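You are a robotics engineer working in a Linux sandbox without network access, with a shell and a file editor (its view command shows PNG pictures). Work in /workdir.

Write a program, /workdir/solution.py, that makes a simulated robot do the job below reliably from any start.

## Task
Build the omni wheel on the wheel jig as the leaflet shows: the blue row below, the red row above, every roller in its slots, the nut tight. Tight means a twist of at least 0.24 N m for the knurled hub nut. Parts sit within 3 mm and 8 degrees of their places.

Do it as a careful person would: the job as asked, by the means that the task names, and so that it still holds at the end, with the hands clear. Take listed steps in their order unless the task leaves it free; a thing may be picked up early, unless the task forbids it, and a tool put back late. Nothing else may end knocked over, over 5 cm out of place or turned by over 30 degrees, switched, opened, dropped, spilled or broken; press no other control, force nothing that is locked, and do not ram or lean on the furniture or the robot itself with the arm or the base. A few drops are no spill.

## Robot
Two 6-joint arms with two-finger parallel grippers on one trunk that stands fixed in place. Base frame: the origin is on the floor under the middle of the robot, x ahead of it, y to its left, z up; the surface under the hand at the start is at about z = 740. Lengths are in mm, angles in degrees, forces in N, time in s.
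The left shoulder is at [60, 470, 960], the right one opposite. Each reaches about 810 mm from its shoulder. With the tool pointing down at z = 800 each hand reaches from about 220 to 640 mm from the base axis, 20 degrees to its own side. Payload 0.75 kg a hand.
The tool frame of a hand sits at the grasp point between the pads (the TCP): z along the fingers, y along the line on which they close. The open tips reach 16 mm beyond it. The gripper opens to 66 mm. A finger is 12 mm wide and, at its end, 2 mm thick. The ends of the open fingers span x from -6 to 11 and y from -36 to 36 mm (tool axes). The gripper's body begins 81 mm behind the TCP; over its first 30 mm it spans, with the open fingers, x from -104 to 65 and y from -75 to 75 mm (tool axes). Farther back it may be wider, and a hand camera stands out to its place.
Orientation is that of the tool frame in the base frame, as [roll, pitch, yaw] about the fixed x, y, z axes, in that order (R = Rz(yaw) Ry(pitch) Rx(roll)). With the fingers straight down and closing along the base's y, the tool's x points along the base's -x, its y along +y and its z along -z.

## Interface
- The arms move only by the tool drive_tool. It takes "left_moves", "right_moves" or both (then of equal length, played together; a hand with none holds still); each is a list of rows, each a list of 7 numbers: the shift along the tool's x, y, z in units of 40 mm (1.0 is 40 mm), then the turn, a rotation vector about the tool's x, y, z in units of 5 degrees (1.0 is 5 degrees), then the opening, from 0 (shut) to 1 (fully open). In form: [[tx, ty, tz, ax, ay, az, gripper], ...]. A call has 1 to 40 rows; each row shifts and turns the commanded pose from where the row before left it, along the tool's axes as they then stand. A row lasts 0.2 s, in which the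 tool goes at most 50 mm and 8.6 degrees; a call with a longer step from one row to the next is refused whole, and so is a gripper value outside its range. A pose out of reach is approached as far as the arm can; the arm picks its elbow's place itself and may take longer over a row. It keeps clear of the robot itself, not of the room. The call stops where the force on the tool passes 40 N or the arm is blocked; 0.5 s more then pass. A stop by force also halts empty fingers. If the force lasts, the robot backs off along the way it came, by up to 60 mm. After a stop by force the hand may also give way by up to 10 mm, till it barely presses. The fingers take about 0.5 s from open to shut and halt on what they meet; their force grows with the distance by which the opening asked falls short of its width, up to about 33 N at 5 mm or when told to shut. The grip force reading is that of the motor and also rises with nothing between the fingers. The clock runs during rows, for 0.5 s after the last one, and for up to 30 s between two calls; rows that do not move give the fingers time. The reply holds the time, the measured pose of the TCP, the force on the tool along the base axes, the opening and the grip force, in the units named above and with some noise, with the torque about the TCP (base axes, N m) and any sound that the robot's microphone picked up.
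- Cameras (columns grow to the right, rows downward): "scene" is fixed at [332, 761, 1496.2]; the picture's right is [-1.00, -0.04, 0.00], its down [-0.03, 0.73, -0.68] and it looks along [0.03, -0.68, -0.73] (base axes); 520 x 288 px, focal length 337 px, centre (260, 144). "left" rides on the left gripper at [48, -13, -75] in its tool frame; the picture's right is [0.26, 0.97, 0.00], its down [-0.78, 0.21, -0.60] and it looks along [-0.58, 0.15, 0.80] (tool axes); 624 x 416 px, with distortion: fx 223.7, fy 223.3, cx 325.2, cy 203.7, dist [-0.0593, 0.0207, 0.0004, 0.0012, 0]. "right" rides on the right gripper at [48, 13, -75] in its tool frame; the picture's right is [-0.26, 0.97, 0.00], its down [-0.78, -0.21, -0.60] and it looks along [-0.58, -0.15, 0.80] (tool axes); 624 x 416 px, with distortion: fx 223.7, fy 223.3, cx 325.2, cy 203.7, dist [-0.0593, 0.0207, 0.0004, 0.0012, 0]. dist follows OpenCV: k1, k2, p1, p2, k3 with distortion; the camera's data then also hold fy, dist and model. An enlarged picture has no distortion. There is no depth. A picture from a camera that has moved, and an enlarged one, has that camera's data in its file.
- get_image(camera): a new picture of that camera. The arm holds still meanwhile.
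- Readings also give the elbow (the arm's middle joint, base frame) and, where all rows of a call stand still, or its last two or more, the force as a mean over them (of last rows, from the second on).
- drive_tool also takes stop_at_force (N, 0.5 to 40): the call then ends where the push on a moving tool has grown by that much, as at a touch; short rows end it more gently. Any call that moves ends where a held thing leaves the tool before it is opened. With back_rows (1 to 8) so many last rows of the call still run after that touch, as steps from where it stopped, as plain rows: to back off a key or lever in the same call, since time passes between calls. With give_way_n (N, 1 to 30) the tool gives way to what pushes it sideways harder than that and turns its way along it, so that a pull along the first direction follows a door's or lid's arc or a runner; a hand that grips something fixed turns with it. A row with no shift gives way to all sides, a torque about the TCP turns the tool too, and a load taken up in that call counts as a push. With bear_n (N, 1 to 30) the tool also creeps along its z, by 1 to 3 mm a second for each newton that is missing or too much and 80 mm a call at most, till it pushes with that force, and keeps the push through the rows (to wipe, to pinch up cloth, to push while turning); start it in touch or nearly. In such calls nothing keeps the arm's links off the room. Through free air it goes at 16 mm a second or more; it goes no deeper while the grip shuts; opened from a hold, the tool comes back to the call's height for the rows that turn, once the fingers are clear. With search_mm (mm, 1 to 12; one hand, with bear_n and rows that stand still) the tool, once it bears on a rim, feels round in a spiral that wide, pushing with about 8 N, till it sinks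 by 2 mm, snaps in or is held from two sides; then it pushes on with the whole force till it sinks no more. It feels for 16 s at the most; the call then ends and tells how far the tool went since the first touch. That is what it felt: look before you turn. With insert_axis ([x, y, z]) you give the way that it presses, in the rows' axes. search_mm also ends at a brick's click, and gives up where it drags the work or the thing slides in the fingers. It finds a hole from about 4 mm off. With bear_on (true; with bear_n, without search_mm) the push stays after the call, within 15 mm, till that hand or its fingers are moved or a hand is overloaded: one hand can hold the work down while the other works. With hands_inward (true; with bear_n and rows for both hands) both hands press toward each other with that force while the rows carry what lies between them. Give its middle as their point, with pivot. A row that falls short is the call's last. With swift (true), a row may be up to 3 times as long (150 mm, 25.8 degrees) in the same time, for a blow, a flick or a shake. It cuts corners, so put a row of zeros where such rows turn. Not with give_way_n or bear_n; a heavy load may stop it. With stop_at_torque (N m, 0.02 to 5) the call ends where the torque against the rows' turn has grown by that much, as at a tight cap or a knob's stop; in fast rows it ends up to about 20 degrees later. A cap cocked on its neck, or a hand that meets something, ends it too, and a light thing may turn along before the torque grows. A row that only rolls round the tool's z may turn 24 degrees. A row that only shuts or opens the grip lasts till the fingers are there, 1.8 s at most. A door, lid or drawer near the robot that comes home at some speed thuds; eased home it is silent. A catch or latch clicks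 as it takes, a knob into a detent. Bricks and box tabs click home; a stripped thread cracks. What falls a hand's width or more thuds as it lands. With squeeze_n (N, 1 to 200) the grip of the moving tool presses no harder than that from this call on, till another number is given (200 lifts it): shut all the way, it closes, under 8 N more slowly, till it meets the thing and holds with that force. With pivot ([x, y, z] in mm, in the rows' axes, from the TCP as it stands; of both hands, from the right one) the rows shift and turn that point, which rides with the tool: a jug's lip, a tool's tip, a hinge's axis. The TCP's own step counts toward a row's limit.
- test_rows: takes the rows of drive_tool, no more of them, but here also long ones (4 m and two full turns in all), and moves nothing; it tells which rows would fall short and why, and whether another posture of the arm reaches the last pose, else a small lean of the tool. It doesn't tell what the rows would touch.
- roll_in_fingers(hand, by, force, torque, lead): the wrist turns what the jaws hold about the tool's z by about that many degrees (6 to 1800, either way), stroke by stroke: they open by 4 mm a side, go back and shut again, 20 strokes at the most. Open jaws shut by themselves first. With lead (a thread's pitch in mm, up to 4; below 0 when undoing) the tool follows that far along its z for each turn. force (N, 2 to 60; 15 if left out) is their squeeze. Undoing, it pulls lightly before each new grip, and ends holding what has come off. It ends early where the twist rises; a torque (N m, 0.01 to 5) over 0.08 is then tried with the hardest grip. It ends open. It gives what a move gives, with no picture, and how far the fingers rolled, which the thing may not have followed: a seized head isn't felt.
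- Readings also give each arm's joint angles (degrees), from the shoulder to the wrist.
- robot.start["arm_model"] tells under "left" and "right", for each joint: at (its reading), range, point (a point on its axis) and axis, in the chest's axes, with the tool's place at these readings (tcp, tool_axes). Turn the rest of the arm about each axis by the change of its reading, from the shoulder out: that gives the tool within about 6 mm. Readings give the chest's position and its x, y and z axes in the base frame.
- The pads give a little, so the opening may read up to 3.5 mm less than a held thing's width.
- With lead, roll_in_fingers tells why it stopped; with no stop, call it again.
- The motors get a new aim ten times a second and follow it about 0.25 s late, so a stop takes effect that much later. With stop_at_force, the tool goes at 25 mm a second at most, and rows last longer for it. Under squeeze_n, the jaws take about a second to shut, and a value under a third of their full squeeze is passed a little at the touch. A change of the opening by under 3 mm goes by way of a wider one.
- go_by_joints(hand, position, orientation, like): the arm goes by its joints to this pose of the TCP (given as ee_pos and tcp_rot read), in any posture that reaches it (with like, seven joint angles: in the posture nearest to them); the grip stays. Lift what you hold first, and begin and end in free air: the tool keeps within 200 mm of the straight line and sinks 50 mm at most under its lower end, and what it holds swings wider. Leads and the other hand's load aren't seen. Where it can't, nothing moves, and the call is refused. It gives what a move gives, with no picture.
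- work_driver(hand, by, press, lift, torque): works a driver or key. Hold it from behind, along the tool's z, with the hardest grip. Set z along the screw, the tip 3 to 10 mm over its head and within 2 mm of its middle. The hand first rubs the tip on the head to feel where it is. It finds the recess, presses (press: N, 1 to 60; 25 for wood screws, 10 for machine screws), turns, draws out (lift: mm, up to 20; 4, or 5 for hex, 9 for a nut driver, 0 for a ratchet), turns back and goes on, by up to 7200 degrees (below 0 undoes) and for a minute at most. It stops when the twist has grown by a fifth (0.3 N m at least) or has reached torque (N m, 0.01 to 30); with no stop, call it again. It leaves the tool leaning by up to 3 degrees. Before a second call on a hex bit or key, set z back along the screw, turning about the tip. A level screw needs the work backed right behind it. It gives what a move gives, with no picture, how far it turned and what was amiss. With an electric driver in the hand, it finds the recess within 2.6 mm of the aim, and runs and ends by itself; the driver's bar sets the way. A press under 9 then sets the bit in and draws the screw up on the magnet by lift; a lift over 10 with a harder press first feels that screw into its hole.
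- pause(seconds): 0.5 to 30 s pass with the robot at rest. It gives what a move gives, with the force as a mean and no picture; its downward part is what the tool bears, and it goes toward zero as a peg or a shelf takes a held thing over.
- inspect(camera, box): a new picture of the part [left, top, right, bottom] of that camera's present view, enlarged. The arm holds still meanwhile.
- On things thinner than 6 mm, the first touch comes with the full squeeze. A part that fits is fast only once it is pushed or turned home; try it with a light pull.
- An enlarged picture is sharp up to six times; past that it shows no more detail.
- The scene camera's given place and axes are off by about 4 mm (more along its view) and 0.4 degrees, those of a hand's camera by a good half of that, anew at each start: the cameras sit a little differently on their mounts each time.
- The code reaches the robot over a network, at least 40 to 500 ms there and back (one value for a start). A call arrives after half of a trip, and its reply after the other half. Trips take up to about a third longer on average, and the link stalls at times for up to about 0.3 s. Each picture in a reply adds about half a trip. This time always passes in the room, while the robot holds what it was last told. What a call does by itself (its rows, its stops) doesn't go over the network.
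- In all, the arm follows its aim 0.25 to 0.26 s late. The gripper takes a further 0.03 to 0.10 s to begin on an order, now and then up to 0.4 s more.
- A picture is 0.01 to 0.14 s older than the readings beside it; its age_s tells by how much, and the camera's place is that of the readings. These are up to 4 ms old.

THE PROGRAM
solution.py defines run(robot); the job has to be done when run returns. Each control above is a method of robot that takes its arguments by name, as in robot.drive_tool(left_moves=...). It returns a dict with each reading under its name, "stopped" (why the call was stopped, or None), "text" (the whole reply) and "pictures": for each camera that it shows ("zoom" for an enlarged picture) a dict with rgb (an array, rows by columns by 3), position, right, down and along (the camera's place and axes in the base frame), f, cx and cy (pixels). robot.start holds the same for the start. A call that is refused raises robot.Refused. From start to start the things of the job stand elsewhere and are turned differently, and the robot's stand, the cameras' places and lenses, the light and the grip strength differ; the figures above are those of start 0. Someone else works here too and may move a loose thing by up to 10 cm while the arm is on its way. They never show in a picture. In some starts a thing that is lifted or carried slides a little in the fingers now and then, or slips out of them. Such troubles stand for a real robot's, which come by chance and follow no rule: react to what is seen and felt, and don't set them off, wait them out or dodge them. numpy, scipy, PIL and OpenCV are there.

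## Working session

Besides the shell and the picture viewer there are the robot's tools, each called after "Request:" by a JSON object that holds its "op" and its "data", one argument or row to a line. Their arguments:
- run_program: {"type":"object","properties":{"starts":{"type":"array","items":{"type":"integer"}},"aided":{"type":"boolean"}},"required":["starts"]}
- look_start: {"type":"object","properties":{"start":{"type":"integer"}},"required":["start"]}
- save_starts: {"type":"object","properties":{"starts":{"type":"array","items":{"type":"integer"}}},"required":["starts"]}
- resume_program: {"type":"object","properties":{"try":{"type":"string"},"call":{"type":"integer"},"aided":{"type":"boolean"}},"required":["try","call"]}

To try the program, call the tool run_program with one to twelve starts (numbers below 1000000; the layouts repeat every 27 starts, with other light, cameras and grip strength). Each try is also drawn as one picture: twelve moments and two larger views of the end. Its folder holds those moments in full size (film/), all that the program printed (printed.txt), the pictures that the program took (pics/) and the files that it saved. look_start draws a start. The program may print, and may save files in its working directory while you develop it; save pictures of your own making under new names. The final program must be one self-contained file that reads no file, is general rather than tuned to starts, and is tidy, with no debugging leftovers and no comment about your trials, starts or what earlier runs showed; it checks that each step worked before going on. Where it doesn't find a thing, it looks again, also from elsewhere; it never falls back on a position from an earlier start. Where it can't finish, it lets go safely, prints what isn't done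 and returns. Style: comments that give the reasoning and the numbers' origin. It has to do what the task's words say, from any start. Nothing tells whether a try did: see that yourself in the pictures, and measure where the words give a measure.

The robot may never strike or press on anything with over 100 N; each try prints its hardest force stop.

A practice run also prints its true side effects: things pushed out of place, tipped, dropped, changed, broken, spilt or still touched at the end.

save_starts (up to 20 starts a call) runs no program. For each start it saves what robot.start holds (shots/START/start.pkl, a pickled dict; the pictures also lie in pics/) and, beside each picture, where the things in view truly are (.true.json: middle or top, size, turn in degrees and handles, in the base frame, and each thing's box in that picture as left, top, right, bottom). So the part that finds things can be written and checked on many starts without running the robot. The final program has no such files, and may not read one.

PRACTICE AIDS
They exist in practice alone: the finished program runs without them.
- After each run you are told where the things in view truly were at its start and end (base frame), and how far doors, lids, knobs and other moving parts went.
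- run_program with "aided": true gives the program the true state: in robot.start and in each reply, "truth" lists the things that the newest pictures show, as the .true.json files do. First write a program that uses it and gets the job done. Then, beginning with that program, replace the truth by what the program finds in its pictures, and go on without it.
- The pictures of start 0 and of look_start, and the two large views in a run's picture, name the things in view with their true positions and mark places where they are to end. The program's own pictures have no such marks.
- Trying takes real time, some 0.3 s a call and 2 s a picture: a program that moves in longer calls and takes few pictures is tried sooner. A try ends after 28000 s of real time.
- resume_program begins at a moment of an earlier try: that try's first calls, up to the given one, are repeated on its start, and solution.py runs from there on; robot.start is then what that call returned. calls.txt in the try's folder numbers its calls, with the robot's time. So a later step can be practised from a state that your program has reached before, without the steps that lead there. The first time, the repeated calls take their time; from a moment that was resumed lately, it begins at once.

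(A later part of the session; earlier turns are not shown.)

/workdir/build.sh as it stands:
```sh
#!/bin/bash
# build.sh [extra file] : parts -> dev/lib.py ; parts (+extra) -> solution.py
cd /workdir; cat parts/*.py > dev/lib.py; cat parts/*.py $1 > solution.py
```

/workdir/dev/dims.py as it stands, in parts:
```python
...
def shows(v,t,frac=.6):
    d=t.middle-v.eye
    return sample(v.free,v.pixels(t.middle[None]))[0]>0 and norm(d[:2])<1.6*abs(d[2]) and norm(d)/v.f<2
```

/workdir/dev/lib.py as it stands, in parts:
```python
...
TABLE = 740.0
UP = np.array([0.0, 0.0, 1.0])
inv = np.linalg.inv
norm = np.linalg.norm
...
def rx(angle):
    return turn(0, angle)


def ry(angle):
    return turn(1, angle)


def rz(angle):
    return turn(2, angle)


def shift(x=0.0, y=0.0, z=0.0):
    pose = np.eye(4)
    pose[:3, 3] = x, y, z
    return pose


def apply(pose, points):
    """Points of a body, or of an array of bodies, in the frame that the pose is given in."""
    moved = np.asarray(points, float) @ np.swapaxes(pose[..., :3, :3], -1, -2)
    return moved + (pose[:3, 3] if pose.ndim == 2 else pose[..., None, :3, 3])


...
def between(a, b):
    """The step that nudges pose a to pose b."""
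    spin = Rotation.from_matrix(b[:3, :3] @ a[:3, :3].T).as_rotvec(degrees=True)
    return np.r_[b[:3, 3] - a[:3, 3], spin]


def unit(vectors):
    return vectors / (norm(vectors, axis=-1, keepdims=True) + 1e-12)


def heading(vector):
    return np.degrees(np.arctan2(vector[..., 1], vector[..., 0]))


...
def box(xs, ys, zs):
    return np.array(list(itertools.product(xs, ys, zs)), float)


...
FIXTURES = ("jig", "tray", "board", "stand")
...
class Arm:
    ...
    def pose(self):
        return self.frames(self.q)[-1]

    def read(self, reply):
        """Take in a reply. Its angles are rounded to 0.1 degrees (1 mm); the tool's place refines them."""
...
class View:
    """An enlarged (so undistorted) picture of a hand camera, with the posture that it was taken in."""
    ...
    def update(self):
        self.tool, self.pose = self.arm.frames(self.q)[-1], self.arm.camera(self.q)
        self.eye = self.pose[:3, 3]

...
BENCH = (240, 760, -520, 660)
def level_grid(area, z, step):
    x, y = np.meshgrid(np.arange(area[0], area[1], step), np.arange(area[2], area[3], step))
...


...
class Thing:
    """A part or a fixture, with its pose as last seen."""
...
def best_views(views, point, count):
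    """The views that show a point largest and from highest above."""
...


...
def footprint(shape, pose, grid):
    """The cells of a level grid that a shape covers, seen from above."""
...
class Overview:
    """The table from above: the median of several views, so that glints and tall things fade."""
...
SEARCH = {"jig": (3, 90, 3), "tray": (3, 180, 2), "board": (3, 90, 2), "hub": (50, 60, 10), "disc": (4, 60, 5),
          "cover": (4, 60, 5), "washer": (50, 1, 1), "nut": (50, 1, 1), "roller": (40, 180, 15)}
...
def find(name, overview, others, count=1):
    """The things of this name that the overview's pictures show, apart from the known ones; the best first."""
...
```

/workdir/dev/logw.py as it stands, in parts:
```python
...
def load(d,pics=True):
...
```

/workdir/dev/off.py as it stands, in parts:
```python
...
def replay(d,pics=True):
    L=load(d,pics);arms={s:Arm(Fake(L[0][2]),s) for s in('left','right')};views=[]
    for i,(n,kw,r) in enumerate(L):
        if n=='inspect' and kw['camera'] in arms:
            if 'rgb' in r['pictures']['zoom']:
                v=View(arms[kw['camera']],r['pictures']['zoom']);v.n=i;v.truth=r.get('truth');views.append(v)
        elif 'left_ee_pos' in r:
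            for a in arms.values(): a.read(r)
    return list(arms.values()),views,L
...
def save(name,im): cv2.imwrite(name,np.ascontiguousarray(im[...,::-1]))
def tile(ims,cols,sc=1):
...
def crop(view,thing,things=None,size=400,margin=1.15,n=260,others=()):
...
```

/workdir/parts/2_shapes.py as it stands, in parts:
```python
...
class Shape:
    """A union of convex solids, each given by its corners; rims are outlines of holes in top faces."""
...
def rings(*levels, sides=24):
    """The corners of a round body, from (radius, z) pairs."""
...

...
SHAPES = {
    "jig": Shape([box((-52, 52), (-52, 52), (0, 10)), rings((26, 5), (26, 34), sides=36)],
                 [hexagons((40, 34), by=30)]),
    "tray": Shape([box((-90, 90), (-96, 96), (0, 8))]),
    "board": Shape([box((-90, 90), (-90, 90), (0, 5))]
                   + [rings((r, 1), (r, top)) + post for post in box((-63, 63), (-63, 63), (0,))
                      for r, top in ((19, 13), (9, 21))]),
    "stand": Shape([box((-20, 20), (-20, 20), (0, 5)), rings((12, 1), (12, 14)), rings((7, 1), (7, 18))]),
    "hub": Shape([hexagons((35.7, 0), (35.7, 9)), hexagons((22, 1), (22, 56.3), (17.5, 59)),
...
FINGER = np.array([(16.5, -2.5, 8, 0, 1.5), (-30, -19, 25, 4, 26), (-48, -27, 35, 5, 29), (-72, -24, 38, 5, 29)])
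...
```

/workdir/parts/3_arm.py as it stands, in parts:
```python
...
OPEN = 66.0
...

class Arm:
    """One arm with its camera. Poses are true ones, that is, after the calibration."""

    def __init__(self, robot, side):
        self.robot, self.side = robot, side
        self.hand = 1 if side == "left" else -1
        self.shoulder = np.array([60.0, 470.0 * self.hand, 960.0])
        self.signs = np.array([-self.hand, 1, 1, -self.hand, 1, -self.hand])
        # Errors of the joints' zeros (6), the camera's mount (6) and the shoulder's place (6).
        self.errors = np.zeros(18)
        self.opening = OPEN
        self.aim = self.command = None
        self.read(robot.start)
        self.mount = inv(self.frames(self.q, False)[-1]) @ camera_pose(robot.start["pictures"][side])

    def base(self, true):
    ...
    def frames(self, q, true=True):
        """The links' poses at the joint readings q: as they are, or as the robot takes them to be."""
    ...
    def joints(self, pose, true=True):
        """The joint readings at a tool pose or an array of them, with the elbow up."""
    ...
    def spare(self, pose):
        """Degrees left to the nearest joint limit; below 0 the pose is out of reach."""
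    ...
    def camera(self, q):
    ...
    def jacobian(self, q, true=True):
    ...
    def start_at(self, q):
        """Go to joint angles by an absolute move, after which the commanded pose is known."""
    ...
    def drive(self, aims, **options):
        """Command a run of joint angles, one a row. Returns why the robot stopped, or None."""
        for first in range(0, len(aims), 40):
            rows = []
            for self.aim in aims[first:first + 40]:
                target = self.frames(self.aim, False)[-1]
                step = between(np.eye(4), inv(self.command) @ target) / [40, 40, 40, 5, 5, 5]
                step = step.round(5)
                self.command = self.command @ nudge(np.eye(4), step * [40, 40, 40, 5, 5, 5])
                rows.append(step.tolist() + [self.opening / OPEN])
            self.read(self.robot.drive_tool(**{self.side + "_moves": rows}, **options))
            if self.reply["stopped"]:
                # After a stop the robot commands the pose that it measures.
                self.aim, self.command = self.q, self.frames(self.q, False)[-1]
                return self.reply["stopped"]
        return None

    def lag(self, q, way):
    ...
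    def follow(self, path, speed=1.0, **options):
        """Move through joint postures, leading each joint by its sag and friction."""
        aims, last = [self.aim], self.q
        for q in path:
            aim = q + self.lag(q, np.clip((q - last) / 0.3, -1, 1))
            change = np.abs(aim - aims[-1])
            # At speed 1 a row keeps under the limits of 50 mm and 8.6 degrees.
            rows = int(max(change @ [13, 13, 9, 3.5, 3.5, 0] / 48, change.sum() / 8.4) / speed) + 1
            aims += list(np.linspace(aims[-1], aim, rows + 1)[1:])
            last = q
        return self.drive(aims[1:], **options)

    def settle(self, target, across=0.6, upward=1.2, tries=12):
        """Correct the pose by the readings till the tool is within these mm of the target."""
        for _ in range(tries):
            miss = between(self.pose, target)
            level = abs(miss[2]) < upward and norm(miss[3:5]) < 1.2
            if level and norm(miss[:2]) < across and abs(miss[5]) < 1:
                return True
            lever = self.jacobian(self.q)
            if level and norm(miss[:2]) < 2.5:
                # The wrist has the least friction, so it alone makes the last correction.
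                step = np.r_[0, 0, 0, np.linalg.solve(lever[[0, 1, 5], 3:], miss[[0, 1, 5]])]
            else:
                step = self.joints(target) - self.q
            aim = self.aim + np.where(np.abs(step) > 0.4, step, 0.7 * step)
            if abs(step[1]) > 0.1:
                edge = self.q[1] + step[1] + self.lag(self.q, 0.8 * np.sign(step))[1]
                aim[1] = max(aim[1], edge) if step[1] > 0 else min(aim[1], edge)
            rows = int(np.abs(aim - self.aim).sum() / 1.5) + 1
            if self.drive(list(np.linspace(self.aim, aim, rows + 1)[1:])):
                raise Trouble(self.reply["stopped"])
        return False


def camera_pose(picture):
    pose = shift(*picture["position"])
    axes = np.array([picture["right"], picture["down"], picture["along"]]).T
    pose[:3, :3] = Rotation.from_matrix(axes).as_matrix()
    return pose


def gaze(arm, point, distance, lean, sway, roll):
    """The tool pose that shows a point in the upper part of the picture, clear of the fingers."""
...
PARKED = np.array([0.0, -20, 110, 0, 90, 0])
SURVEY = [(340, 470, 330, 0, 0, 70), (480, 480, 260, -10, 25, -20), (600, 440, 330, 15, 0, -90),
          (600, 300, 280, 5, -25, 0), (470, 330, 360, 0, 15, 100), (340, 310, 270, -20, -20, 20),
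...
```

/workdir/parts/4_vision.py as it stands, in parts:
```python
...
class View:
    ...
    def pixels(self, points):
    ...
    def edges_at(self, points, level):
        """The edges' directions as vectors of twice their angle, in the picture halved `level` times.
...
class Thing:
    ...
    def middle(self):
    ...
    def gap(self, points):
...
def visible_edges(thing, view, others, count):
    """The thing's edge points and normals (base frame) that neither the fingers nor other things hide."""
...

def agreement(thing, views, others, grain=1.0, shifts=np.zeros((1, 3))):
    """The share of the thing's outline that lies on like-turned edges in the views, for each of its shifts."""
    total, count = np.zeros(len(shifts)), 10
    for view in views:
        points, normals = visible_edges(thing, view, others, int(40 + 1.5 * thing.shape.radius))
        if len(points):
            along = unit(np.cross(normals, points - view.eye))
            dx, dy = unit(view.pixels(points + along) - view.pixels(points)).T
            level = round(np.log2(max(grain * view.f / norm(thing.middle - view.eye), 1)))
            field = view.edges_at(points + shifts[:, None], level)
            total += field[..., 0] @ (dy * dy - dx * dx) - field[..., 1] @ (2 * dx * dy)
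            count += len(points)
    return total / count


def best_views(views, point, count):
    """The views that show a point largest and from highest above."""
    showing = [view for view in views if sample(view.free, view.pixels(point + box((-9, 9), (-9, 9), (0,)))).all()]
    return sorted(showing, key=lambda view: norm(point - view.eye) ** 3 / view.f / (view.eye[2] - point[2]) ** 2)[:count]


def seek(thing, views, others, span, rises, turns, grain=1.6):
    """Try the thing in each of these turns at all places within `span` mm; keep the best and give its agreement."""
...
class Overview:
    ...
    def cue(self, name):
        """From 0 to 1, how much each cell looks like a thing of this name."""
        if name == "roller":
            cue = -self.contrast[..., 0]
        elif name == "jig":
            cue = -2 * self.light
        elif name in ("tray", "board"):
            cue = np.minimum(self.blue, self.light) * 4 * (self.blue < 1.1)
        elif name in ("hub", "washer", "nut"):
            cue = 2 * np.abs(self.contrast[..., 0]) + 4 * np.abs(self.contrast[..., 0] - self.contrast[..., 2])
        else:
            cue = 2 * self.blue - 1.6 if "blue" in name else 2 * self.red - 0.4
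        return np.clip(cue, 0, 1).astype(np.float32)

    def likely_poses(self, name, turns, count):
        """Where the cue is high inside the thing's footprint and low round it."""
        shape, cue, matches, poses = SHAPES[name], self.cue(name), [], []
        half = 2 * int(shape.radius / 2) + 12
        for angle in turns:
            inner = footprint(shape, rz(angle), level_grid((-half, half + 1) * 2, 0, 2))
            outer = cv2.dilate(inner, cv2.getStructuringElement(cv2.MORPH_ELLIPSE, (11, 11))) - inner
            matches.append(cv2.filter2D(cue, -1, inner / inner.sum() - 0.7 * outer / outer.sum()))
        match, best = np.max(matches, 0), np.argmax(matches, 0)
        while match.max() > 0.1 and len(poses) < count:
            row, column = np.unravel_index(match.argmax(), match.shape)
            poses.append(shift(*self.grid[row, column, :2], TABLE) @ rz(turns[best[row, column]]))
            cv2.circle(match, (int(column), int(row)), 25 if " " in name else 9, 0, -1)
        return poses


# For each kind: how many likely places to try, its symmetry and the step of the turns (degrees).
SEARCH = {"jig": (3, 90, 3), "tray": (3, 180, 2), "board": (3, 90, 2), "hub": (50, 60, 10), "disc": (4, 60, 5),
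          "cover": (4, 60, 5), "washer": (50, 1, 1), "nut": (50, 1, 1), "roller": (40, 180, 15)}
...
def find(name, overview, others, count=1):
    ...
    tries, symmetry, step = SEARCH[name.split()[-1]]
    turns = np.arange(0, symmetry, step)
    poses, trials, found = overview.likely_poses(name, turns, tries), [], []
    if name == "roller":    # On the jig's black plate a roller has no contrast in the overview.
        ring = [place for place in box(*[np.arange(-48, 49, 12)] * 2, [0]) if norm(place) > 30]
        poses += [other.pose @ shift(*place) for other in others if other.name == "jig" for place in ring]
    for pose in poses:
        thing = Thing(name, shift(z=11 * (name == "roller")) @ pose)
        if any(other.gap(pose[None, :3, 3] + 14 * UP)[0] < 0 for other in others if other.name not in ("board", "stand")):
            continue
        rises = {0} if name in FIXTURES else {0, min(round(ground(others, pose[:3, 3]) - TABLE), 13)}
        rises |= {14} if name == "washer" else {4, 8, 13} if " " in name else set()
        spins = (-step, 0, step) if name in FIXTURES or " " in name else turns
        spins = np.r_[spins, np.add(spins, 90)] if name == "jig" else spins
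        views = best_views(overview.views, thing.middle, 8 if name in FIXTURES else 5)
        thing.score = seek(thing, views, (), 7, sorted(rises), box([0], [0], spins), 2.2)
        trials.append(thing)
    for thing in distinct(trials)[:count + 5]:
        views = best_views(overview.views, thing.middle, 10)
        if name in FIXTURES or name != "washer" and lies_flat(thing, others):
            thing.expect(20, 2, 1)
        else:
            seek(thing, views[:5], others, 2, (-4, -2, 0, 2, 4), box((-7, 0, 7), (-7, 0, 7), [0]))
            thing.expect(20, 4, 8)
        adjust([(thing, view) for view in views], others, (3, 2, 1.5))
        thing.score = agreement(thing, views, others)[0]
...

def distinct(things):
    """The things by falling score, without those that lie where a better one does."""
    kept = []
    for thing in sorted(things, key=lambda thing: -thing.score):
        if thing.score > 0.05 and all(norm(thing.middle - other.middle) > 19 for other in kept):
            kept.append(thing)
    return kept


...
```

```bash
cd /workdir && export OMP_NUM_THREADS=1 && python3 - <<'E'
p='parts/4_vision.py';s=open(p).read()
s=s.replace("""        elif name in ("tray", "board"):
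            cue = np.minimum(self.blue, self.light) * 4 * (self.blue < 1.1)
""","""        elif name == "tray":
            cue = np.minimum(self.blue - 0.2, self.light + 0.4) * 4 * (self.blue < 1.1)
        elif name == "board":
            cue = self.cue("tray") + 0.6 * (self.cue("blue") + self.cue("red"))
""")
s=s.replace("""        if any(other.gap(pose[None, :3, 3] + 14 * UP)[0] < 0 for other in others if other.name not in ("board", "stand")):
            continue
""","""        if any(norm(other.middle[:2] - pose[:2, 3]) < other.shape.radius / 2
               for other in others if (name in FIXTURES) >= (other.name in ("tray", "board", "stand"))):
            continue
""")
s=s.replace('"board": (3, 90, 2)','"board": (4, 90, 2)')
s=s.replace("""25 if " " in name else 9, 0, -1)""","""int(shape.radius / 2) if shape.radius > 45 else 9, 0, -1)""")
open(p,'w').write(s)
E
./build.sh; python3 dev/t_find.py runs/014_start{0,1,2,3} > /tmp/o1 & python3 dev/t_find.py runs/014_start{4,5,8,14} > /tmp/o2; wait; cat /tmp/o1 /tmp/o2
```

```text
0 17s  jig 75/21,10 tray 86/43,42 boar 42/27,21 bcov 52/37,18 rcov 48/31,8 bdis 47/13,9 rdis 48/10,7 cal1s hub 52/21,20 nut 78/71,39 wash 80/50,41 roll 58,56,54/32,25(4s) 
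    dz -0.1 []
1 18s  jig 68/21 tray 82/39,31 boar 38/16,13 bcov 46/36,16 rcov 46/30 bdis 46/15,5 rdis 44/ cal1s hub 53/19,19 nut 74/69,42 wash 76/68,42 roll 58,39,38/38,36(4s) 
    dz 0.2 [('rubber roller', [543.0, 181.0, 761.0], [64.8, -23.5, -9.3])]
2 17s  jig 73/21,14 tray 83/41,33 boar 41/17,17 bcov 50/33,18 rcov 49/31,8 bdis 45/17 rdis 42/7,6 cal1s hub 49/21,20 nut 81/48,42 wash 74/72,45 roll 55,55,43/39,33(4s) 
    dz 0.4 []
3 18s  jig 75/18,18 tray 85/38,15 boar 45/25,20 bcov 59/38,17 rcov 57/33,6 bdis 52/14,8 rdis 50/ cal1s hub 58/21,19 nut 75/70,41 wash 78/51,44 roll 53,49,47/33,29(4s) 
    dz 0.1 []
4 18s  jig 76/18,18 tray 73/52,21 boar 49/30,18 bcov 57/40,16 rcov 52/32,8 bdis 56/13,6 rdis 55/7 cal1s hub 54/20,19 nut 71/46,43 wash 82/43,41 roll 44,39,32/31,31(4s) 
    dz -0.0 [('rubber roller', [473.0, -93.0, 761.0], [-1.4, -63.4, -2.1])]
5 17s  jig 72/18,18 tray 87/50,23 boar 45/32,19 bcov 57/36,18 rcov 52/33,7 bdis 54/17,7 rdis 49/6 cal1s hub 58/19,17 nut 77/47,41 wash 79/51,40 roll 47,43,39/36,34(4s) 
    dz -0.1 []
8 17s  jig 68/17,14 tray 83/31,6 boar 37/16 bcov 58/35,13 rcov 47/31,9 bdis 50/14,8 rdis 47/8 cal1s hub 55/26,19 nut 84/64,43 wash 79/49,38 roll 60,54,51/35,30(4s) 
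    dz -0.0 []
14 17s  jig 73/19,16 tray 87/38,17 boar 43/19,18 bcov 43/35,18 rcov 35/33,10 bdis 45/16 rdis 37/11,7 cal1s hub 52/15,15 nut 79/58,43 wash 67/43,41 roll 54,53,51/33,31(4s) 
    dz 0.3 [('rubber roller', [397.0, -156.0, 751.0], [-1.2, 2.6, -1.1])]
```

```bash
cd /workdir && export OMP_NUM_THREADS=1 && cat >> dev/off.py <<'E'
def scene(s,run='014'):
    arms,views,L=replay(f'/workdir/runs/{run}_start{s}');views=views[:48];E,T=pickle.load(open(f'/workdir/dev/found{s}.pkl','rb'))
    for a,e in zip(arms,E): a.errors=e
    for v in views: v.update()
    return arms,views,[Thing(n,p) for n,p in T]
E
cp /tmp/found*.pkl dev/
cat > /tmp/a.py <<'E'
import sys;sys.path.insert(0,'/workdir/dev')
from off import *
ims=[]
for s in (1,4,2):
    arms,views,th=scene(s);th=[t for t in th if t.name!='roller'];ov=Overview(views)
    f=find('roller',ov,th,12)
    for t in f[10:14]:
        print(s,t.middle,round(t.score,2));ims+=[crop(v,t,size=130,margin=1.6,n=60,others=th) for v in best_views(views,t.middle,4)]
save('/tmp/m1.png',np.clip(tile(ims,8)*1.5,0,255).astype(np.uint8))
E
rm -f /tmp/m1.png; python3 /tmp/a.py
```

```text
1 [493.16  94.49 761.22] 0.39
1 [426.12 569.59 750.32] 0.38
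1 [424.92 603.62 751.16] 0.38
1 [490.66 626.36 749.27] 0.36
4 [ 696.81 -395.9   752.34] 0.49
4 [417.52 440.63 746.12] 0.36
4 [484.68 441.4  746.78] 0.35
4 [483.05 374.79 747.78] 0.33
2 [294.54 160.78 750.87] 0.58
2 [472.45  92.32 761.27] 0.43
2 [423.76 571.66 750.86] 0.39
2 [485.43 574.11 751.77] 0.37
```

View /tmp/m1.png

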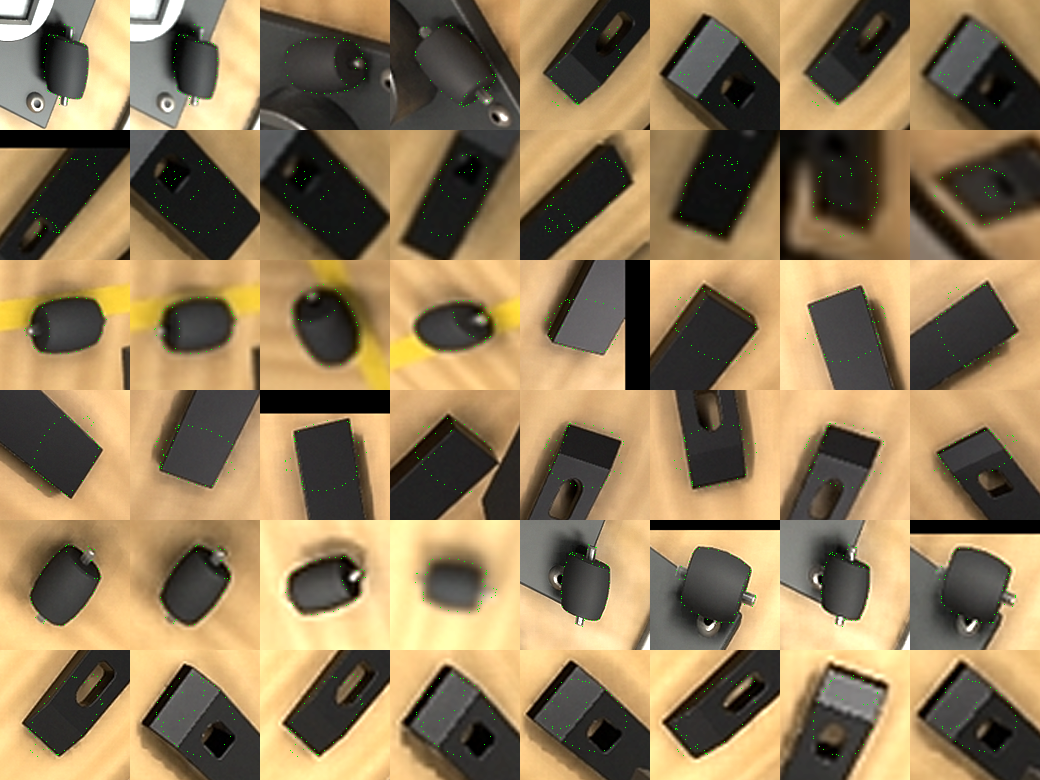

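```bash
cd /workdir && export OMP_NUM_THREADS=1 && python3 - <<'E'
p='parts/4_vision.py';s=open(p).read()
a=s.index("def agreement(");b=s.index("def best_views(")
s=s[:a]+'''def agreement(thing, views, others, grain=1.0, shifts=np.zeros((1, 3))):
    """The share of the thing's outline that lies on like-turned edges in the views, for each of its shifts.

    The worst of its four sides counts for half: the end of a black bar has three sides of a roller.
    """
    total, count = np.zeros((len(shifts), 4)), np.zeros(4)
    for view in views:
        points, normals = visible_edges(thing, view, others, int(40 + 1.5 * thing.shape.radius))
        if len(points):
            along = unit(np.cross(normals, points - view.eye))
            dx, dy = unit(view.pixels(points + along) - view.pixels(points)).T
            level = round(np.log2(max(grain * view.f / norm(thing.middle - view.eye), 1)))
            field = view.edges_at(points + shifts[:, None], level)
            sides = np.round(heading(apply(inv(thing.pose), points)) / 90)[:, None] % 4 == np.arange(4)
            total += (field[..., 0] * (dy * dy - dx * dx) - field[..., 1] * (2 * dx * dy)) @ sides
            count += sides.sum(0)
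    mean = total.sum(1, keepdims=True) / (count.sum() + 10)
    return (mean + (total + 10 * mean) / (count + 10)).min(1) / 2


'''+s[b:]
s=s.replace("""thing.score = seek(thing, views, (), 7, sorted(rises), box([0], [0], spins), 2.2)""","""thing.score = seek(thing, views, (), 7, sorted(rises), box([0], [0], spins), 2.2 if thing.shape.radius > 45 else 1.4)""")
s=s.replace("distinct(trials)[:count + 5]","distinct(trials, 9)[:2 * count + 4]").replace("def distinct(things):","def distinct(things, apart=19):").replace("other.middle) > 19 for other in kept","other.middle) > apart for other in kept")
open(p,'w').write(s)
E
./build.sh; python3 dev/t_find.py runs/014_start{0,1,2,3} > /tmp/o1 & python3 dev/t_find.py runs/014_start{4,5,8,14} > /tmp/o2; wait; cat /tmp/o1 /tmp/o2
```

```text
0 19s  jig 73/16,6 tray 84/34,18 boar 40/11,10 bcov 50/35,14 rcov 46/28,6 bdis 45/12,6 rdis 45/8 cal1s hub 49/15,14 nut 78/72,35 wash 79/46,27 roll 49,45,45/23,23(6s) 
    dz -0.1 []
1 18s  jig 69/14 tray 79/31,16 boar 36/8,7 bcov 43/34,10 rcov 44/28 bdis 44/7 rdis 43/ cal1s hub 50/21,16 nut 71/67,39 wash 73/68,40 roll 47,37,34/30,28(5s) 
    dz 0.3 []
2 18s  jig 70/15,11 tray 79/34,17 boar 39/9,8 bcov 48/30,10 rcov 46/28,6 bdis 42/13 rdis 39/ cal1s hub 46/19,18 nut 80/41,39 wash 73/50,30 roll 50,48,36/31,26(5s) 
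    dz 0.4 [('rubber roller', [650.0, -114.0, 751.0], [-0.9, 0.4, 2.9])]
3 18s  jig 70/9,7 tray 83/30,11 boar 40/14,10 bcov 59/37,13 rcov 56/30 bdis 49/9 rdis 48/ cal1s hub 56/19,17 nut 75/68,43 wash 78/45,40 roll 49,42,38/27,23(6s) 
    dz 0.2 []
4 19s  jig 74/10,9 tray 66/43 boar 44/13,8 bcov 55/40,10 rcov 49/28,5 bdis 53/9 rdis 53/ cal1s hub 51/15,14 nut 68/42,38 wash 80/38,38 roll 33,33,31/21,19(6s) 
    dz -0.0 [('rubber roller', [572.0, -406.0, 751.0], [-2.2, 1.9, -2.0]), ('rubber roller', [684.0, -342.0, 751.0], [-5.1, 2.0, 2.3])]
5 18s  jig 66/11,10 tray 86/41,6 boar 39/16,8 bcov 57/34,12 rcov 51/32 bdis 54/11 rdis 47/ cal1s hub 56/16,14 nut 74/64,45 wash 78/49,41 roll 44,41,38/29,28(5s) 
    dz -0.2 []
8 18s  jig 58/ tray 78/15 boar 32/9 bcov 57/35,9 rcov 43/25,6 bdis 46/10,6 rdis 43/ cal1s hub 53/24,15 nut 83/66,34 wash 77/53,31 roll 54,48,45/31,22(5s) 
    dz -0.0 []
14 18s  jig 71/12,8 tray 85/25,11 boar 39/13,10 bcov 37/31,12 rcov 34/30 bdis 44/10 rdis 36/8 cal1s hub 48/15,12 nut 77/48,36 wash 65/51,35 roll 48,48,45/27,25(6s) 
    dz 0.1 []
```

```bash
cd /workdir && export OMP_NUM_THREADS=1 && python3 - <<'E'
p='parts/3_arm.py';s=open(p).read()
a=s.index("    def settle(");b=s.index("def camera_pose(")
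s=s[:a]+'''    def creep(self, goal, across=0.8, upward=0.8):
        """A short, slow step to a new goal that also makes up these shares of the miss at the last one.

        The wrist has the least friction, so it makes up the miss across; the shoulder that in height.
        """
        miss = between(self.pose, self.goal) * [across, across, upward, 0, 0, across]
        step = self.joints(goal) - self.joints(self.goal)
        step[[1, 3, 4, 5]] += np.linalg.solve(self.jacobian(self.q)[np.ix_((0, 1, 2, 5), (1, 3, 4, 5))], miss[[0, 1, 2, 5]])
        rows = int(max(norm(between(self.goal, goal)[:3]) / 3, np.abs(step).sum() / 3)) + 1
        self.goal = goal
        self.drive(list(np.linspace(self.aim, self.aim + step, rows + 1)[1:]))

    def centre(self, within):
        """Trim the place across with the wrist, till it is within so many mm of the goal."""
        for _ in range(8):
            miss = between(self.pose, self.goal)
            if norm(miss[:2]) < within and abs(miss[5]) < 1.5 * within:
                break
            self.creep(self.goal, upward=0)

    def grip(self, opening, squeeze=200):
        """Work the fingers where the hand stands."""
        self.opening = min(opening, OPEN)
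        self.drive([self.aim] * 3, squeeze_n=squeeze)

    def look(self, point, radius):
        """An enlarged picture of the ball of this radius round a point."""
        local = apply(inv(self.camera(self.q)), point)
        size = np.array([312, 208])
        half = size * np.clip(self.focal * radius * norm(local) / local[2] ** 2 / size[1], 0.2, 1)
        slant = local[:2] / local[2]
        middle = np.clip(self.middle + self.focal * slant * (1 - 0.04 * min(slant @ slant, 1)), half, 2 * size - half)
        reply = self.robot.inspect(camera=self.side, box=np.r_[middle - half, middle + half].round().tolist())
        view = View(self, reply["pictures"]["zoom"])
        self.q = view.q
        return view


'''+s[b:]
s=s.replace('''        self.aim = self.command = None
        self.read(robot.start)
        self.mount = inv(self.frames(self.q, False)[-1]) @ camera_pose(robot.start["pictures"][side])
''','''        self.aim = self.command = self.goal = None

    def begin(self):
        """Park, and learn where the robot takes its camera to sit on the hand."""
        self.start_at(PARKED)
        self.robot.pause(seconds=1.5)
        self.know_camera(self.robot.get_image(camera=self.side))

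    def know_camera(self, reply):
        if self.side + "_ee_pos" in reply: self.read(reply)
        else: self.read(self.robot.pause(seconds=0.5))
        picture = reply["pictures"][self.side]
        self.mount = inv(self.frames(self.q, False)[-1]) @ camera_pose(picture)
        self.focal, self.middle = picture["f"], np.array([picture["cx"], picture["cy"]])
''')
s=s.replace('''                return self.reply["stopped"]
        return None
''','''                self.goal = self.pose
                raise Stopped(self.reply["stopped"])
''').replace("one a row. Returns why the robot stopped, or None.","one a row.")
s=s.replace('''        return self.drive(aims[1:], **options)
''','''        self.goal = self.frames(last)[-1]
        self.drive(aims[1:] + aims[-1:], **options)
''')
s=s.replace('''

class Arm:''','''

class Stopped(Trouble):
    """The robot ended a move early."""


class Arm:''')
a=s.index("SURVEY = ")
s=s[:a]+'''# Points of the left half of the table (x, y), each with a distance, lean, sway and roll of the hand
# to look from. They vary widely so that every joint's error shows.
SURVEY = [(340, 470, 330, 0, 0, 70), (480, 480, 260, -10, 25, -20), (600, 440, 330, 15, 0, -90),
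          (580, 300, 290, 12, -25, 0), (470, 330, 360, 0, 15, 100), (340, 310, 270, -20, -20, 20),
          (340, 160, 330, -5, 25, -70), (470, 180, 280, 20, 0, -140), (600, 150, 330, 25, -20, -50),
          (590, 0, 330, 25, 15, 20), (470, 20, 280, 25, -15, 120), (340, 0, 330, 10, 10, 50)]


def survey_poses(arm):
    return [gaze(arm, np.array([x, y * arm.hand, TABLE]), distance, lean, sway * arm.hand, roll * arm.hand)
            for x, y, distance, lean, sway, roll in SURVEY]
'''
open(p,'w').write(s)
p='dev/off.py';s=open(p).read()
s=s.replace("views=[]\n    for i,","views=[]\n    for a in arms.values(): a.know_camera(L[0][2])\n    for i,")
s=s.replace("        elif 'left_ee_pos' in r:","        elif n=='get_image' and kw['camera'] in arms: arms[kw['camera']].know_camera(r if 'left_ee_pos' in r else dict(L[i+1][2],pictures=r['pictures']))\n        elif 'left_ee_pos' in r:")
open(p,'w').write(s)
E
./build.sh; cat > /tmp/a.py <<'E'
import sys;sys.path.insert(0,'/workdir/dev')
from off import *
ims=[]
arms,views,th=scene(0)
for a in arms:
    print([ (T[:3,3].round().astype(int).tolist(),int(a.spare(T))) for T in survey_poses(a)])
for s in (0,1,4,8):
    arms,views,th=scene(s);ov=Overview(views)
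    odd=((np.abs(ov.blue)>0.25)|(np.abs(ov.red)>0.15)|(ov.light<-0.8)).astype(np.uint8)
    known=sum(footprint(t.shape,t.pose,ov.grid) for t in th)
    o2=cv2.morphologyEx(odd*(cv2.dilate(known,np.ones((9,9)))==0),cv2.MORPH_OPEN,np.ones((7,7)))
    im=ov.rgb.copy();im[odd>0,2]=255;im[o2>0]=(255,0,0);ims.append(im[::-1])
save('/tmp/m1.png',tile(ims,8))
E
rm -f /tmp/m1.png; python3 /tmp/a.py
```

```text
[([330, 484, 988], 30), ([511, 404, 900], 31), ([539, 427, 981], 45), ([556, 396, 925], 38), ([452, 284, 1014], 33), ([423, 334, 909], 29), ([264, 64, 957], 26), ([418, 213, 930], 25), ([535, 260, 954], 36), ([463, 39, 951], 33), ([454, 117, 914], 26), ([283, 33, 980], 46)]
[([331, -484, 989], 29), ([510, -405, 901], 30), ([538, -427, 981], 46), ([557, -397, 925], 38), ([453, -283, 1014], 31), ([424, -334, 909], 28), ([264, -65, 958], 25), ([416, -213, 929], 24), ([535, -261, 954], 37), ([464, -39, 951], 33), ([454, -116, 914], 26), ([284, -32, 981], 46)]
```

View /tmp/m1.png

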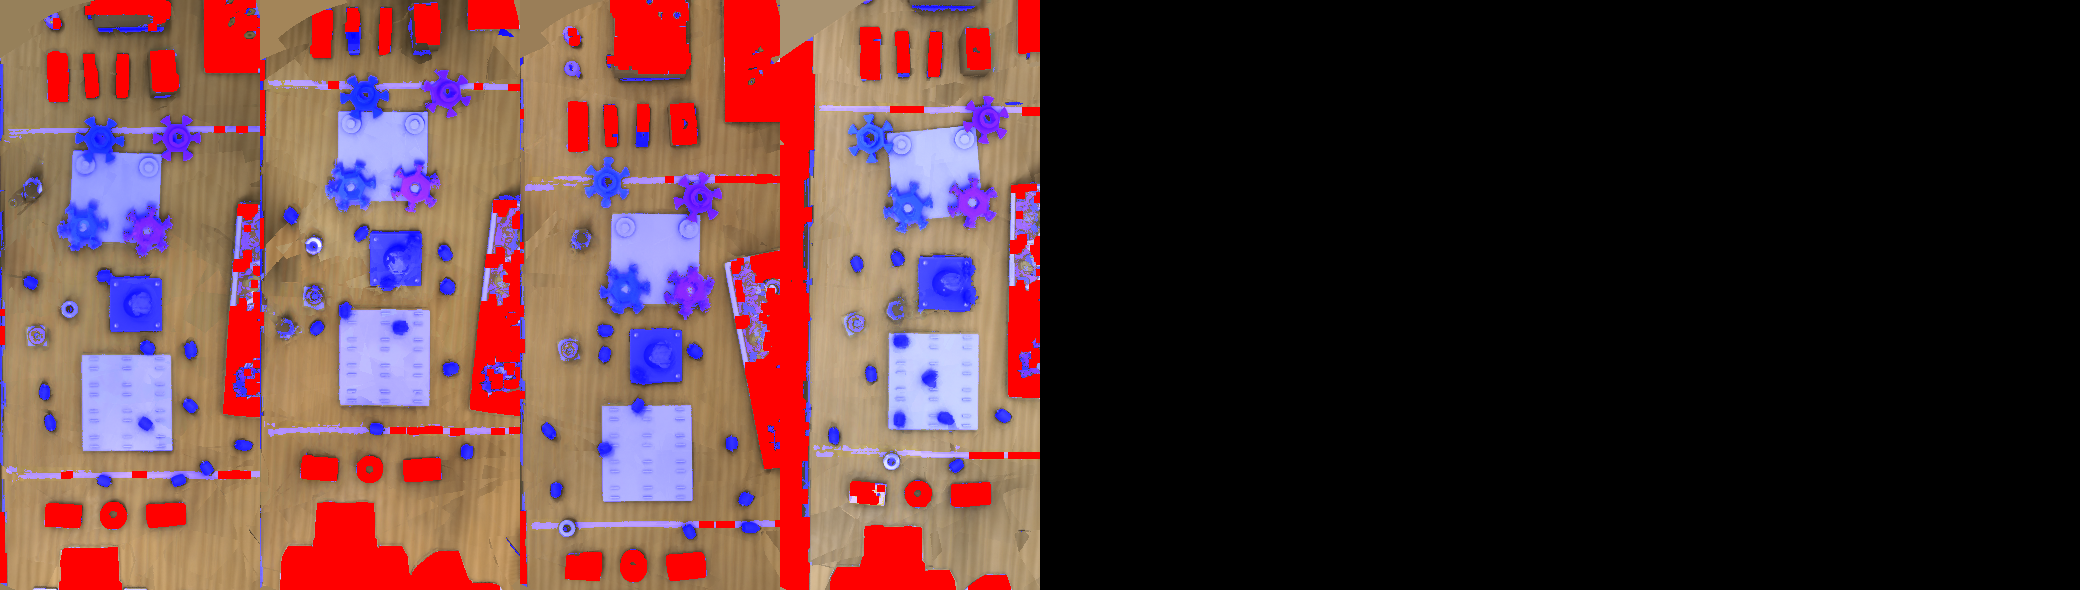

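```bash
cd /workdir && export OMP_NUM_THREADS=1 && python3 - <<'E'
p='parts/3_arm.py';s=open(p).read()
s=s.replace('''    return [gaze(arm, np.array([x, y * arm.hand, TABLE])''','''    side = 1 if arm.side == "left" else -0.8      # the work place reaches farther to the left
    return [gaze(arm, np.array([x, y * side, TABLE])''')
open(p,'w').write(s)
p='parts/2_shapes.py';s=open(p).read()
s=s.replace('Shape([box((-20, 20), (-20, 20), (0, 5)), rings((12, 1), (12, 14)), rings((7, 1), (7, 18))])','Shape([rings((28, 0), (28, 5)), rings((12, 1), (12, 14)), rings((7, 1), (7, 18))])')
open(p,'w').write(s)
E
cat > parts/5_plan.py <<'E'


# ------------------------------------------------------------------ planning

def round_kernel(radius):
    return cv2.getStructuringElement(cv2.MORPH_ELLIPSE, (2 * int(radius) + 1,) * 2)


def surroundings(overview, things):
    """The heights of what is on the table besides the job's things (1 mm cells), and where the table is bare."""
    yellow = cv2.morphologyEx((overview.blue < -0.25).astype(np.uint8), cv2.MORPH_OPEN, round_kernel(6))   # less the tape
    known = cv2.dilate(sum(footprint(thing.shape, thing.pose, overview.grid) for thing in things), round_kernel(6))
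    other = ((overview.blue > 0.25) | (np.abs(overview.red) > 0.2) | (overview.light < -0.8) | yellow) & (known == 0)
    count, labels, boxes, _ = cv2.connectedComponentsWithStats(cv2.morphologyEx(other, cv2.MORPH_OPEN, round_kernel(1)))
    heights, bare = np.zeros(labels.shape, np.float32), overview.shown.copy()
    for label in range(1, count):
        left, _, width, _, area = boxes[label]
        if area > 60:
            bare &= labels != label
            if left + width >= labels.shape[1] - 2:     # a leaflet, which leans back from its foot
                heights += 30 * (labels == label) + 5 * np.maximum.accumulate(labels == label, 1).cumsum(1)
            elif left > 2:                              # anything but the floor before the table's edge
                heights += 45 * (labels == label)
    return [image.repeat(2, 0).repeat(2, 1) for image in (TABLE + heights, bare)]


class Relief:
    """The heights of everything on the table, to keep the hand clear of it."""

    def __init__(self, heights, things):
        self.maps = {0: heights.copy()}
        solids = [apply(thing.pose, solid) for thing in things for solid in thing.shape.solids]
        for solid in sorted(solids, key=lambda solid: solid[:, 2].max()):
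            cv2.fillConvexPoly(self.maps[0], cv2.convexHull((solid[:, :2] - BENCH[::2]).round().astype(np.int32)), solid[:, 2].max())

    def depth(self, points, margin=0):
        """How far the deepest of the points lies in the relief, once that is widened by the margin."""
        if margin not in self.maps:
            self.maps[margin] = cv2.dilate(self.maps[0], round_kernel(margin))
        rows, columns = self.maps[0].shape
        cells = np.clip((points[..., :2] - BENCH[::2]).round().astype(int), 0, (columns - 1, rows - 1))
        return (self.maps[margin][cells[..., 1], cells[..., 0]] - points[..., 2]).max(-1)


def finger_points(width):
    levels = (16.5, 14, 11, 7, 2, -4, -11, -20, -30, -42, -56)
    sections = np.array([np.interp(levels, FINGER[::-1, 0], column) for column in FINGER[::-1].T]).T
    points = np.concatenate([box(np.linspace(x0, x1, 4), (y0 + width / 2, y1 + width / 2), [z]) for z, x0, x1, y0, y1 in sections])
    return np.r_[points, points * [1, -1, 1]]


# The gripper's body, its two cameras and its motor (tool frame).
BODY = np.concatenate([box(*[np.linspace(a, b, int((b - a) / 20) + 2) for a, b in sides[:2]], sides[2]) for sides in (
    ((-25, 40), (-80, 80), (-98, -72)), ((44, 68), (-25, 25), (-92, -70)),
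    ((-118, -40), (-25, 25), (-140, -92)), ((-40, 20), (-40, 40), (-200,)))])

# For each upright part: the width that is gripped and the height of the fingertips over its foot.
HOLDS = {"hub": (22, 42), "disc": (54, 2.5), "cover": (38, 7.5), "washer": (36, -2.5), "nut": (33.4, 4)}
TIP = np.array([2.75, 0, 16.5])       # the middle of the fingertips' ends, which are 10.5 mm wide


class Grasps:
    """The ways to hold a part: tool poses in its frame, and the turns that leave the part as it was."""

    def __init__(self, name):
        kind = name.split()[-1]
        if kind == "roller":
            # By the pins' ends the fingers stay outside the disc's pocket; the barrel allows other leans.
            ways = [(rz(90) @ rx(skew) @ ry(180) @ shift(*(4 + 0.3 * abs(skew)) * UP - TIP), 34.6, 0.04 * skew ** 2)
                    for skew in (-6, 0, 6)]
            ways += [(ry(180 - lean) @ shift(*4.5 * UP - TIP), 22.2, 6) for lean in range(-55, 56, 5)]
            self.turns = np.concatenate([rz(flip) @ rx(np.arange(-60, 61, 5)) for flip in (0, 180)])
        else:
            width, height = HOLDS[kind]
            ways = []
            for lean in range(-54, 55, 3):
                # The more the hand leans, the nearer the grip lies to the fingertips' lower corner.
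                corner = 5.25 * np.clip(lean / 45, -1, 1)
                rise = (5.25 - abs(corner)) * abs(np.sin(np.radians(lean)))
                ways.append((shift(z=height + rise) @ rz(90) @ ry(180 - lean) @ shift(*-TIP - [corner, 0, 0]), width, 0))
            self.turns = rz(np.arange(0, 360, 10 if kind in ("washer", "nut") else 60))
            if kind == "cover":
                ways = [(rz(spin) @ pose, *rest) for pose, *rest in ways for spin in (0, 20, 40)]
        self.poses, self.widths, self.costs = map(np.array, zip(*ways))


GRASPS = {name: Grasps(name) for name in SHAPES if name not in FIXTURES}
FAR = 1000.0      # the cost of a pose that the hand cannot take


def levelled(thing):
    """The thing's pose; a roller's is spun about its pins till z points up."""
    if thing.name != "roller":
        return thing.pose
    return thing.pose @ rx(np.degrees(np.arctan2(-thing.pose[2, 1], thing.pose[2, 2])))


def strain(arm, tools, fingers, relief):
    """The cost of tool poses: of leaning, of joints near their limits and of coming near to things."""
    spare = np.minimum(arm.spare(tools), arm.spare(shift(z=50) @ tools))
    lean = np.degrees(np.arccos(np.clip(-tools[:, 2, 2], -1, 1)))
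    cost = np.where(spare > 0, (lean / 25) ** 2 + (np.maximum(20 - spare, 0) / 9) ** 2, FAR)
    fit = cost < FAR
    if fit.any():
        tips, body = apply(tools[fit], fingers), apply(tools[fit], BODY)
        cost[fit] += FAR * (np.maximum(relief.depth(tips), relief.depth(body, 3) + 6) > 0)
        cost[fit] += 2 * np.clip(relief.depth(tips, 3) + 1.5, 0, 4) + 0.2 * np.clip(relief.depth(body, 12) + 20, 0, 20)
    return cost


def options(arm, name, pose, relief, gap, drops=False):
    """For each way to hold a part at this pose: the least cost, and the tool pose that has it.

    The fingers open `gap` wider than the part. A roller that `drops` into its slots is let go
    as low as the fingers can come, and may be tilted a little.
    """
    grasps, costs, best = GRASPS[name], [], []
    poses = np.concatenate([pose @ ry(tilt) @ grasps.turns for tilt in ((0, -5, 5, -10, 10) if drops else (0,))])
    for grasp, width, cost in zip(grasps.poses, grasps.widths, grasps.costs):
        tools, fingers = poses @ grasp, finger_points(min(width + gap, OPEN))
        if drops:
            rise = np.maximum(relief.depth(apply(tools, fingers), 1) + 1.5, 0)
            tools[:, 2, 3] += rise
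            cost = cost + (rise / 6) ** 2 + FAR * (rise > 16) + 100 * poses[:, 2, 0] ** 2
        cost = cost + strain(arm, tools, fingers, relief)
        costs.append(cost.min())
        best.append(tools[cost.argmin()])
    return np.array(costs), np.array(best)


class Move:
    """The best way for one arm to take a part and put it down, from its options at both ends."""

    def __init__(self, arm, name, picks, places, seat):
        way = np.argmin(picks[0] + places[0])
        self.arm, self.seat, self.cost = arm, seat, picks[0][way] + places[0][way]
        self.width, self.pick, self.place = GRASPS[name].widths[way], picks[1][way], places[1][way]


PICK_GAP, PLACE_GAP = 11, 5


def rests(arms, part, relief, bare):
    """Poses on the bare table where the part could be put down and taken up anew."""
    free = (bare & (relief.maps[0] <= TABLE)).astype(np.uint8)
    room = cv2.distanceTransform(np.pad(free, 1), cv2.DIST_L2, 3)[1:-1:5, 1:-1:5] - norm(part.shape.solids[-1][:, :2], axis=1).max()
    grid, poses = level_grid(BENCH, TABLE + 11 * (part.name == "roller"), 5), []
    # Beyond some 560 mm from its shoulder a hand has to lean.
    efforts = [(np.maximum(np.abs(norm(grid[..., :2] - arm.shoulder[:2], axis=2) - 480) - 80, 0) / 70) ** 2 for arm in arms]
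    for effort, count in ((efforts[0] + efforts[1], 3), (efforts[0], 1), (efforts[1], 1)):
        cost = effort + (np.maximum(60 - room, 0) / 18) ** 2 + FAR * (room < 12) + np.abs(grid[..., 1]) / 300
        for _ in range(count):
            row, column = np.unravel_index(cost.argmin(), cost.shape)
            if cost[row, column] < FAR:
                poses += list(shift(*grid[row, column]) @ rz(np.arange(0, SEARCH[part.name.split()[-1]][1], 20)))
            cv2.circle(cost, (int(column), int(row)), 10, FAR, -1)
    return poses


def direct_moves(arms, part, seat, relief, places):
    picks = [options(arm, part.name, levelled(part), relief, PICK_GAP) for arm in arms]
    return picks, [Move(arm, part.name, pick, place, seat) for arm, pick, place in zip(arms, picks, places)]


def plan(arms, part, seat, relief, bare):
    """The next move that brings the part to its seat: straight there, or to a rest on the table first."""
    places = [options(arm, part.name, seat, relief, PLACE_GAP, part.name == "roller") for arm in arms]
    picks, moves = direct_moves(arms, part, seat, relief, places)
    # A second grasp is worth its risk only where the direct way costs much more than its two ends need.
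    if min(move.cost for move in moves) > min(pick[0].min() for pick in picks) + min(place[0].min() for place in places) + 10:
        for rest in rests(arms, part, relief, bare):
            there = [options(arm, part.name, rest, relief, PICK_GAP) for arm in arms]
            onward = min(Move(arm, part.name, pick, place, seat).cost for arm, pick, place in zip(arms, there, places))
            for arm, pick, place in zip(arms, picks, there):
                moves.append(Move(arm, part.name, pick, place, rest))
                moves[-1].cost += 6 + min(onward, FAR / 2)
    return min(moves, key=lambda move: move.cost)
E
./build.sh; cat > dev/t_plan.py <<'E'
import sys;sys.path.insert(0,'/workdir/dev')
from off import *
for s in map(int,sys.argv[1:]):
    arms,views,th=scene(s);ov=Overview(views);G={t.name:t for t in th}
    th.append(Thing('stand',shift(*G['washer'].pose[:2,3],TABLE)))
    H,bare=surroundings(ov,th);hub=G['jig'].pose@shift(z=26)@rz(30);t0=time.time()
    steps=[('hub',hub)]
    for c,z,a in(('blue',9,0),('red',34,30)):
        D=hub@shift(z=z)@rz(a);steps+=[(c+' disc',D)]+[('roller',D@rz(60*k)@shift(39,0,7)@rz(90)) for k in range(6)]+[(c+' cover',D@shift(z=10))]
    steps+=[('washer',hub@shift(z=59)),('nut',hub@shift(z=63))];out=[]
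    for n,seat in steps:
        p=[t for t in th if t.name==n and not t.mounted][0]
        m=plan(arms,p,seat,Relief(H,[t for t in th if t is not p]),bare);txt=n[0]+n.split()[-1][0]+':'
        for k in range(3):
            txt+='%s%s%.0f(%.0f,%.0f)'%(m.arm.side[0].upper(),'b' if m.width==22.2 else '',m.cost,*[np.degrees(np.arccos(-T[2,2]*.99999)) for T in(m.pick,m.place)]);p.pose=m.seat
            if m.seat is seat: break
            m=plan(arms,p,seat,Relief(H,[t for t in th if t is not p]),bare);txt+='>'
        p.mounted=True;p.pose=seat;out.append(txt)
    print(s,G['jig'].pose[:2,3].round(),'%.0fs'%(time.time()-t0),' '.join(out))
E
python3 dev/t_plan.py 0 1 2 3 > /tmp/o1 & python3 dev/t_plan.py 4 5 8 14 > /tmp/o2; wait; cat /tmp/o1 /tmp/o2
```

```text
0 [512.  50.] 12s hh:L1(15,15) bd:L1(18,18) rr:R10(5,50) rr:R22(40,6)>L4(20,10) rr:R9(0,0)>L3(20,10) rr:R5(0,25) rr:R9(30,35) rr:R13(0,0)>L7(25,25) bc:L1(10,18) rd:L1(15,15) rr:R10(20,45) rr:L1003(60,15) rr:L3(0,10) rr:R5(0,25) rr:L10(30,30) rr:Rb34(42,40)>L6(0,25) rc:L1(12,15) ww:L9(13,15) nn:L1(15,15)
1 [511. 139.] 12s hh:L0(3,3) bd:L0(6,6) rr:L1002(60,0) rr:Rb25(31,45) rr:Lb30(25,20)>L5(5,11) rr:L10(25,5) rr:L3(10,10) rr:L3(10,10) bc:L0(2,6) rd:L0(2,3) rr:L2(5,0) rr:R11(0,0)>L5(10,16) rr:R13(25,0)>L5(10,7) rr:L2(5,0) rr:L1003(60,10) rr:Lb13(1,20) rc:L0(6,6) ww:L8(1,3) nn:L0(1,0)
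2 [511. 142.] 16s hh:L0(3,3) bd:L0(3,3) rr:L4(25,5) rr:L12(25,0) rr:L1002(60,0) rr:Rb24(30,48) rr:R11(15,5)>L3(0,10) rr:R9(0,5)>L3(0,10) bc:L0(5,12) rd:L0(2,3) rr:R8(0,10)>L2(5,0) rr:L3(1,15) rr:R9(1,10)>L3(5,10) rr:Lb14(5,16) rr:R11(0,10)>L5(5,25) rr:L1006(60,30) rc:L0(0,0) ww:L8(1,0) nn:L0(5,6)
3 [516.  43.] 13s hh:R4(30,30) bd:L2(18,18) rr:R11(35,25) rr:Lb31(31,41) rr:L8(10,35) rr:Rb32(31,30)>L10(15,25) rr:R11(25,10)>L4(15,15) rr:L3(10,10) bc:L1(18,18) rd:L1(18,18) rr:R4(0,25) rr:Rb21(34,35) rr:R13(0,0)>L7(0,25) rr:L1008(60,11) rr:R10(5,0)>L3(0,10) rr:R8(0,35) rc:L1(14,18) ww:L9(14,15) nn:L1(17,18)
4 [512. -52.] 6s hh:L5(33,33) bd:R5(27,27) rr:R5(1,25) rr:R7(15,25) rr:L1005(60,25) rr:R3(5,10) rr:R3(5,10) rr:R11(6,16) bc:L6(33,33) rd:L8(33,33) rr:R7(30,25) rr:R9(3,30) rr:R6(10,15) rr:R6(30,15) rr:Rb16(22,32) rr:L15(0,5)>R9(15,40) rc:L5(26,33) ww:R9(14,15) nn:R1(15,15)
5 [507. -50.] 4s hh:R4(27,27) bd:R4(27,27) rr:R5(1,25) rr:R7(5,25) rr:R6(5,7) rr:R8(25,15) rr:R3(0,10) rr:Rb17(30,29) bc:L5(33,33) rd:L6(33,33) rr:R5(0,25) rr:R9(1,26) rr:R3(0,10) rr:R2(1,5) rr:R12(6,16) rr:R1007(60,35) rc:L4(30,33) ww:R9(14,15) nn:R2(19,18)
8 [570.  92.] 13s hh:L2(21,21) bd:L2(21,21) rr:R17(0,0)>L11(20,30) rr:R12(0,25)>L5(0,20) rr:L6(30,10) rr:R10(0,45) rr:L10(5,25) rr:R20(40,25)>L7(0,30) bc:L2(10,18) rd:L2(21,21) rr:L14(6,16) rr:L1003(20,10) rr:R12(21,0)>L5(25,15) rr:R10(7,45) rr:L1006(60,30) rr:R17(5,0)>L10(25,25) rc:L1(15,21) ww:L9(18,18) nn:R9(1,0)>L3(24,24)
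14 [509. 194.] 13s hh:L0(0,0) bd:L0(0,0) rr:R9(5,0)>L2(15,0) rr:L5(15,5) rr:R18(12,6)>L3(15,0) rr:L2(5,0) rr:L10(5,0) rr:R20(50,0)>L2(15,0) bc:L0(6,12) rd:L0(1,0) rr:R8(0,0)>L2(15,0) rr:L4(0,7) rr:Lb26(46,42) rr:L9(40,0) rr:L4(0,15) rr:L6(30,15) rc:L0(1,3) ww:L8(2,0) nn:L0(0,0)
```

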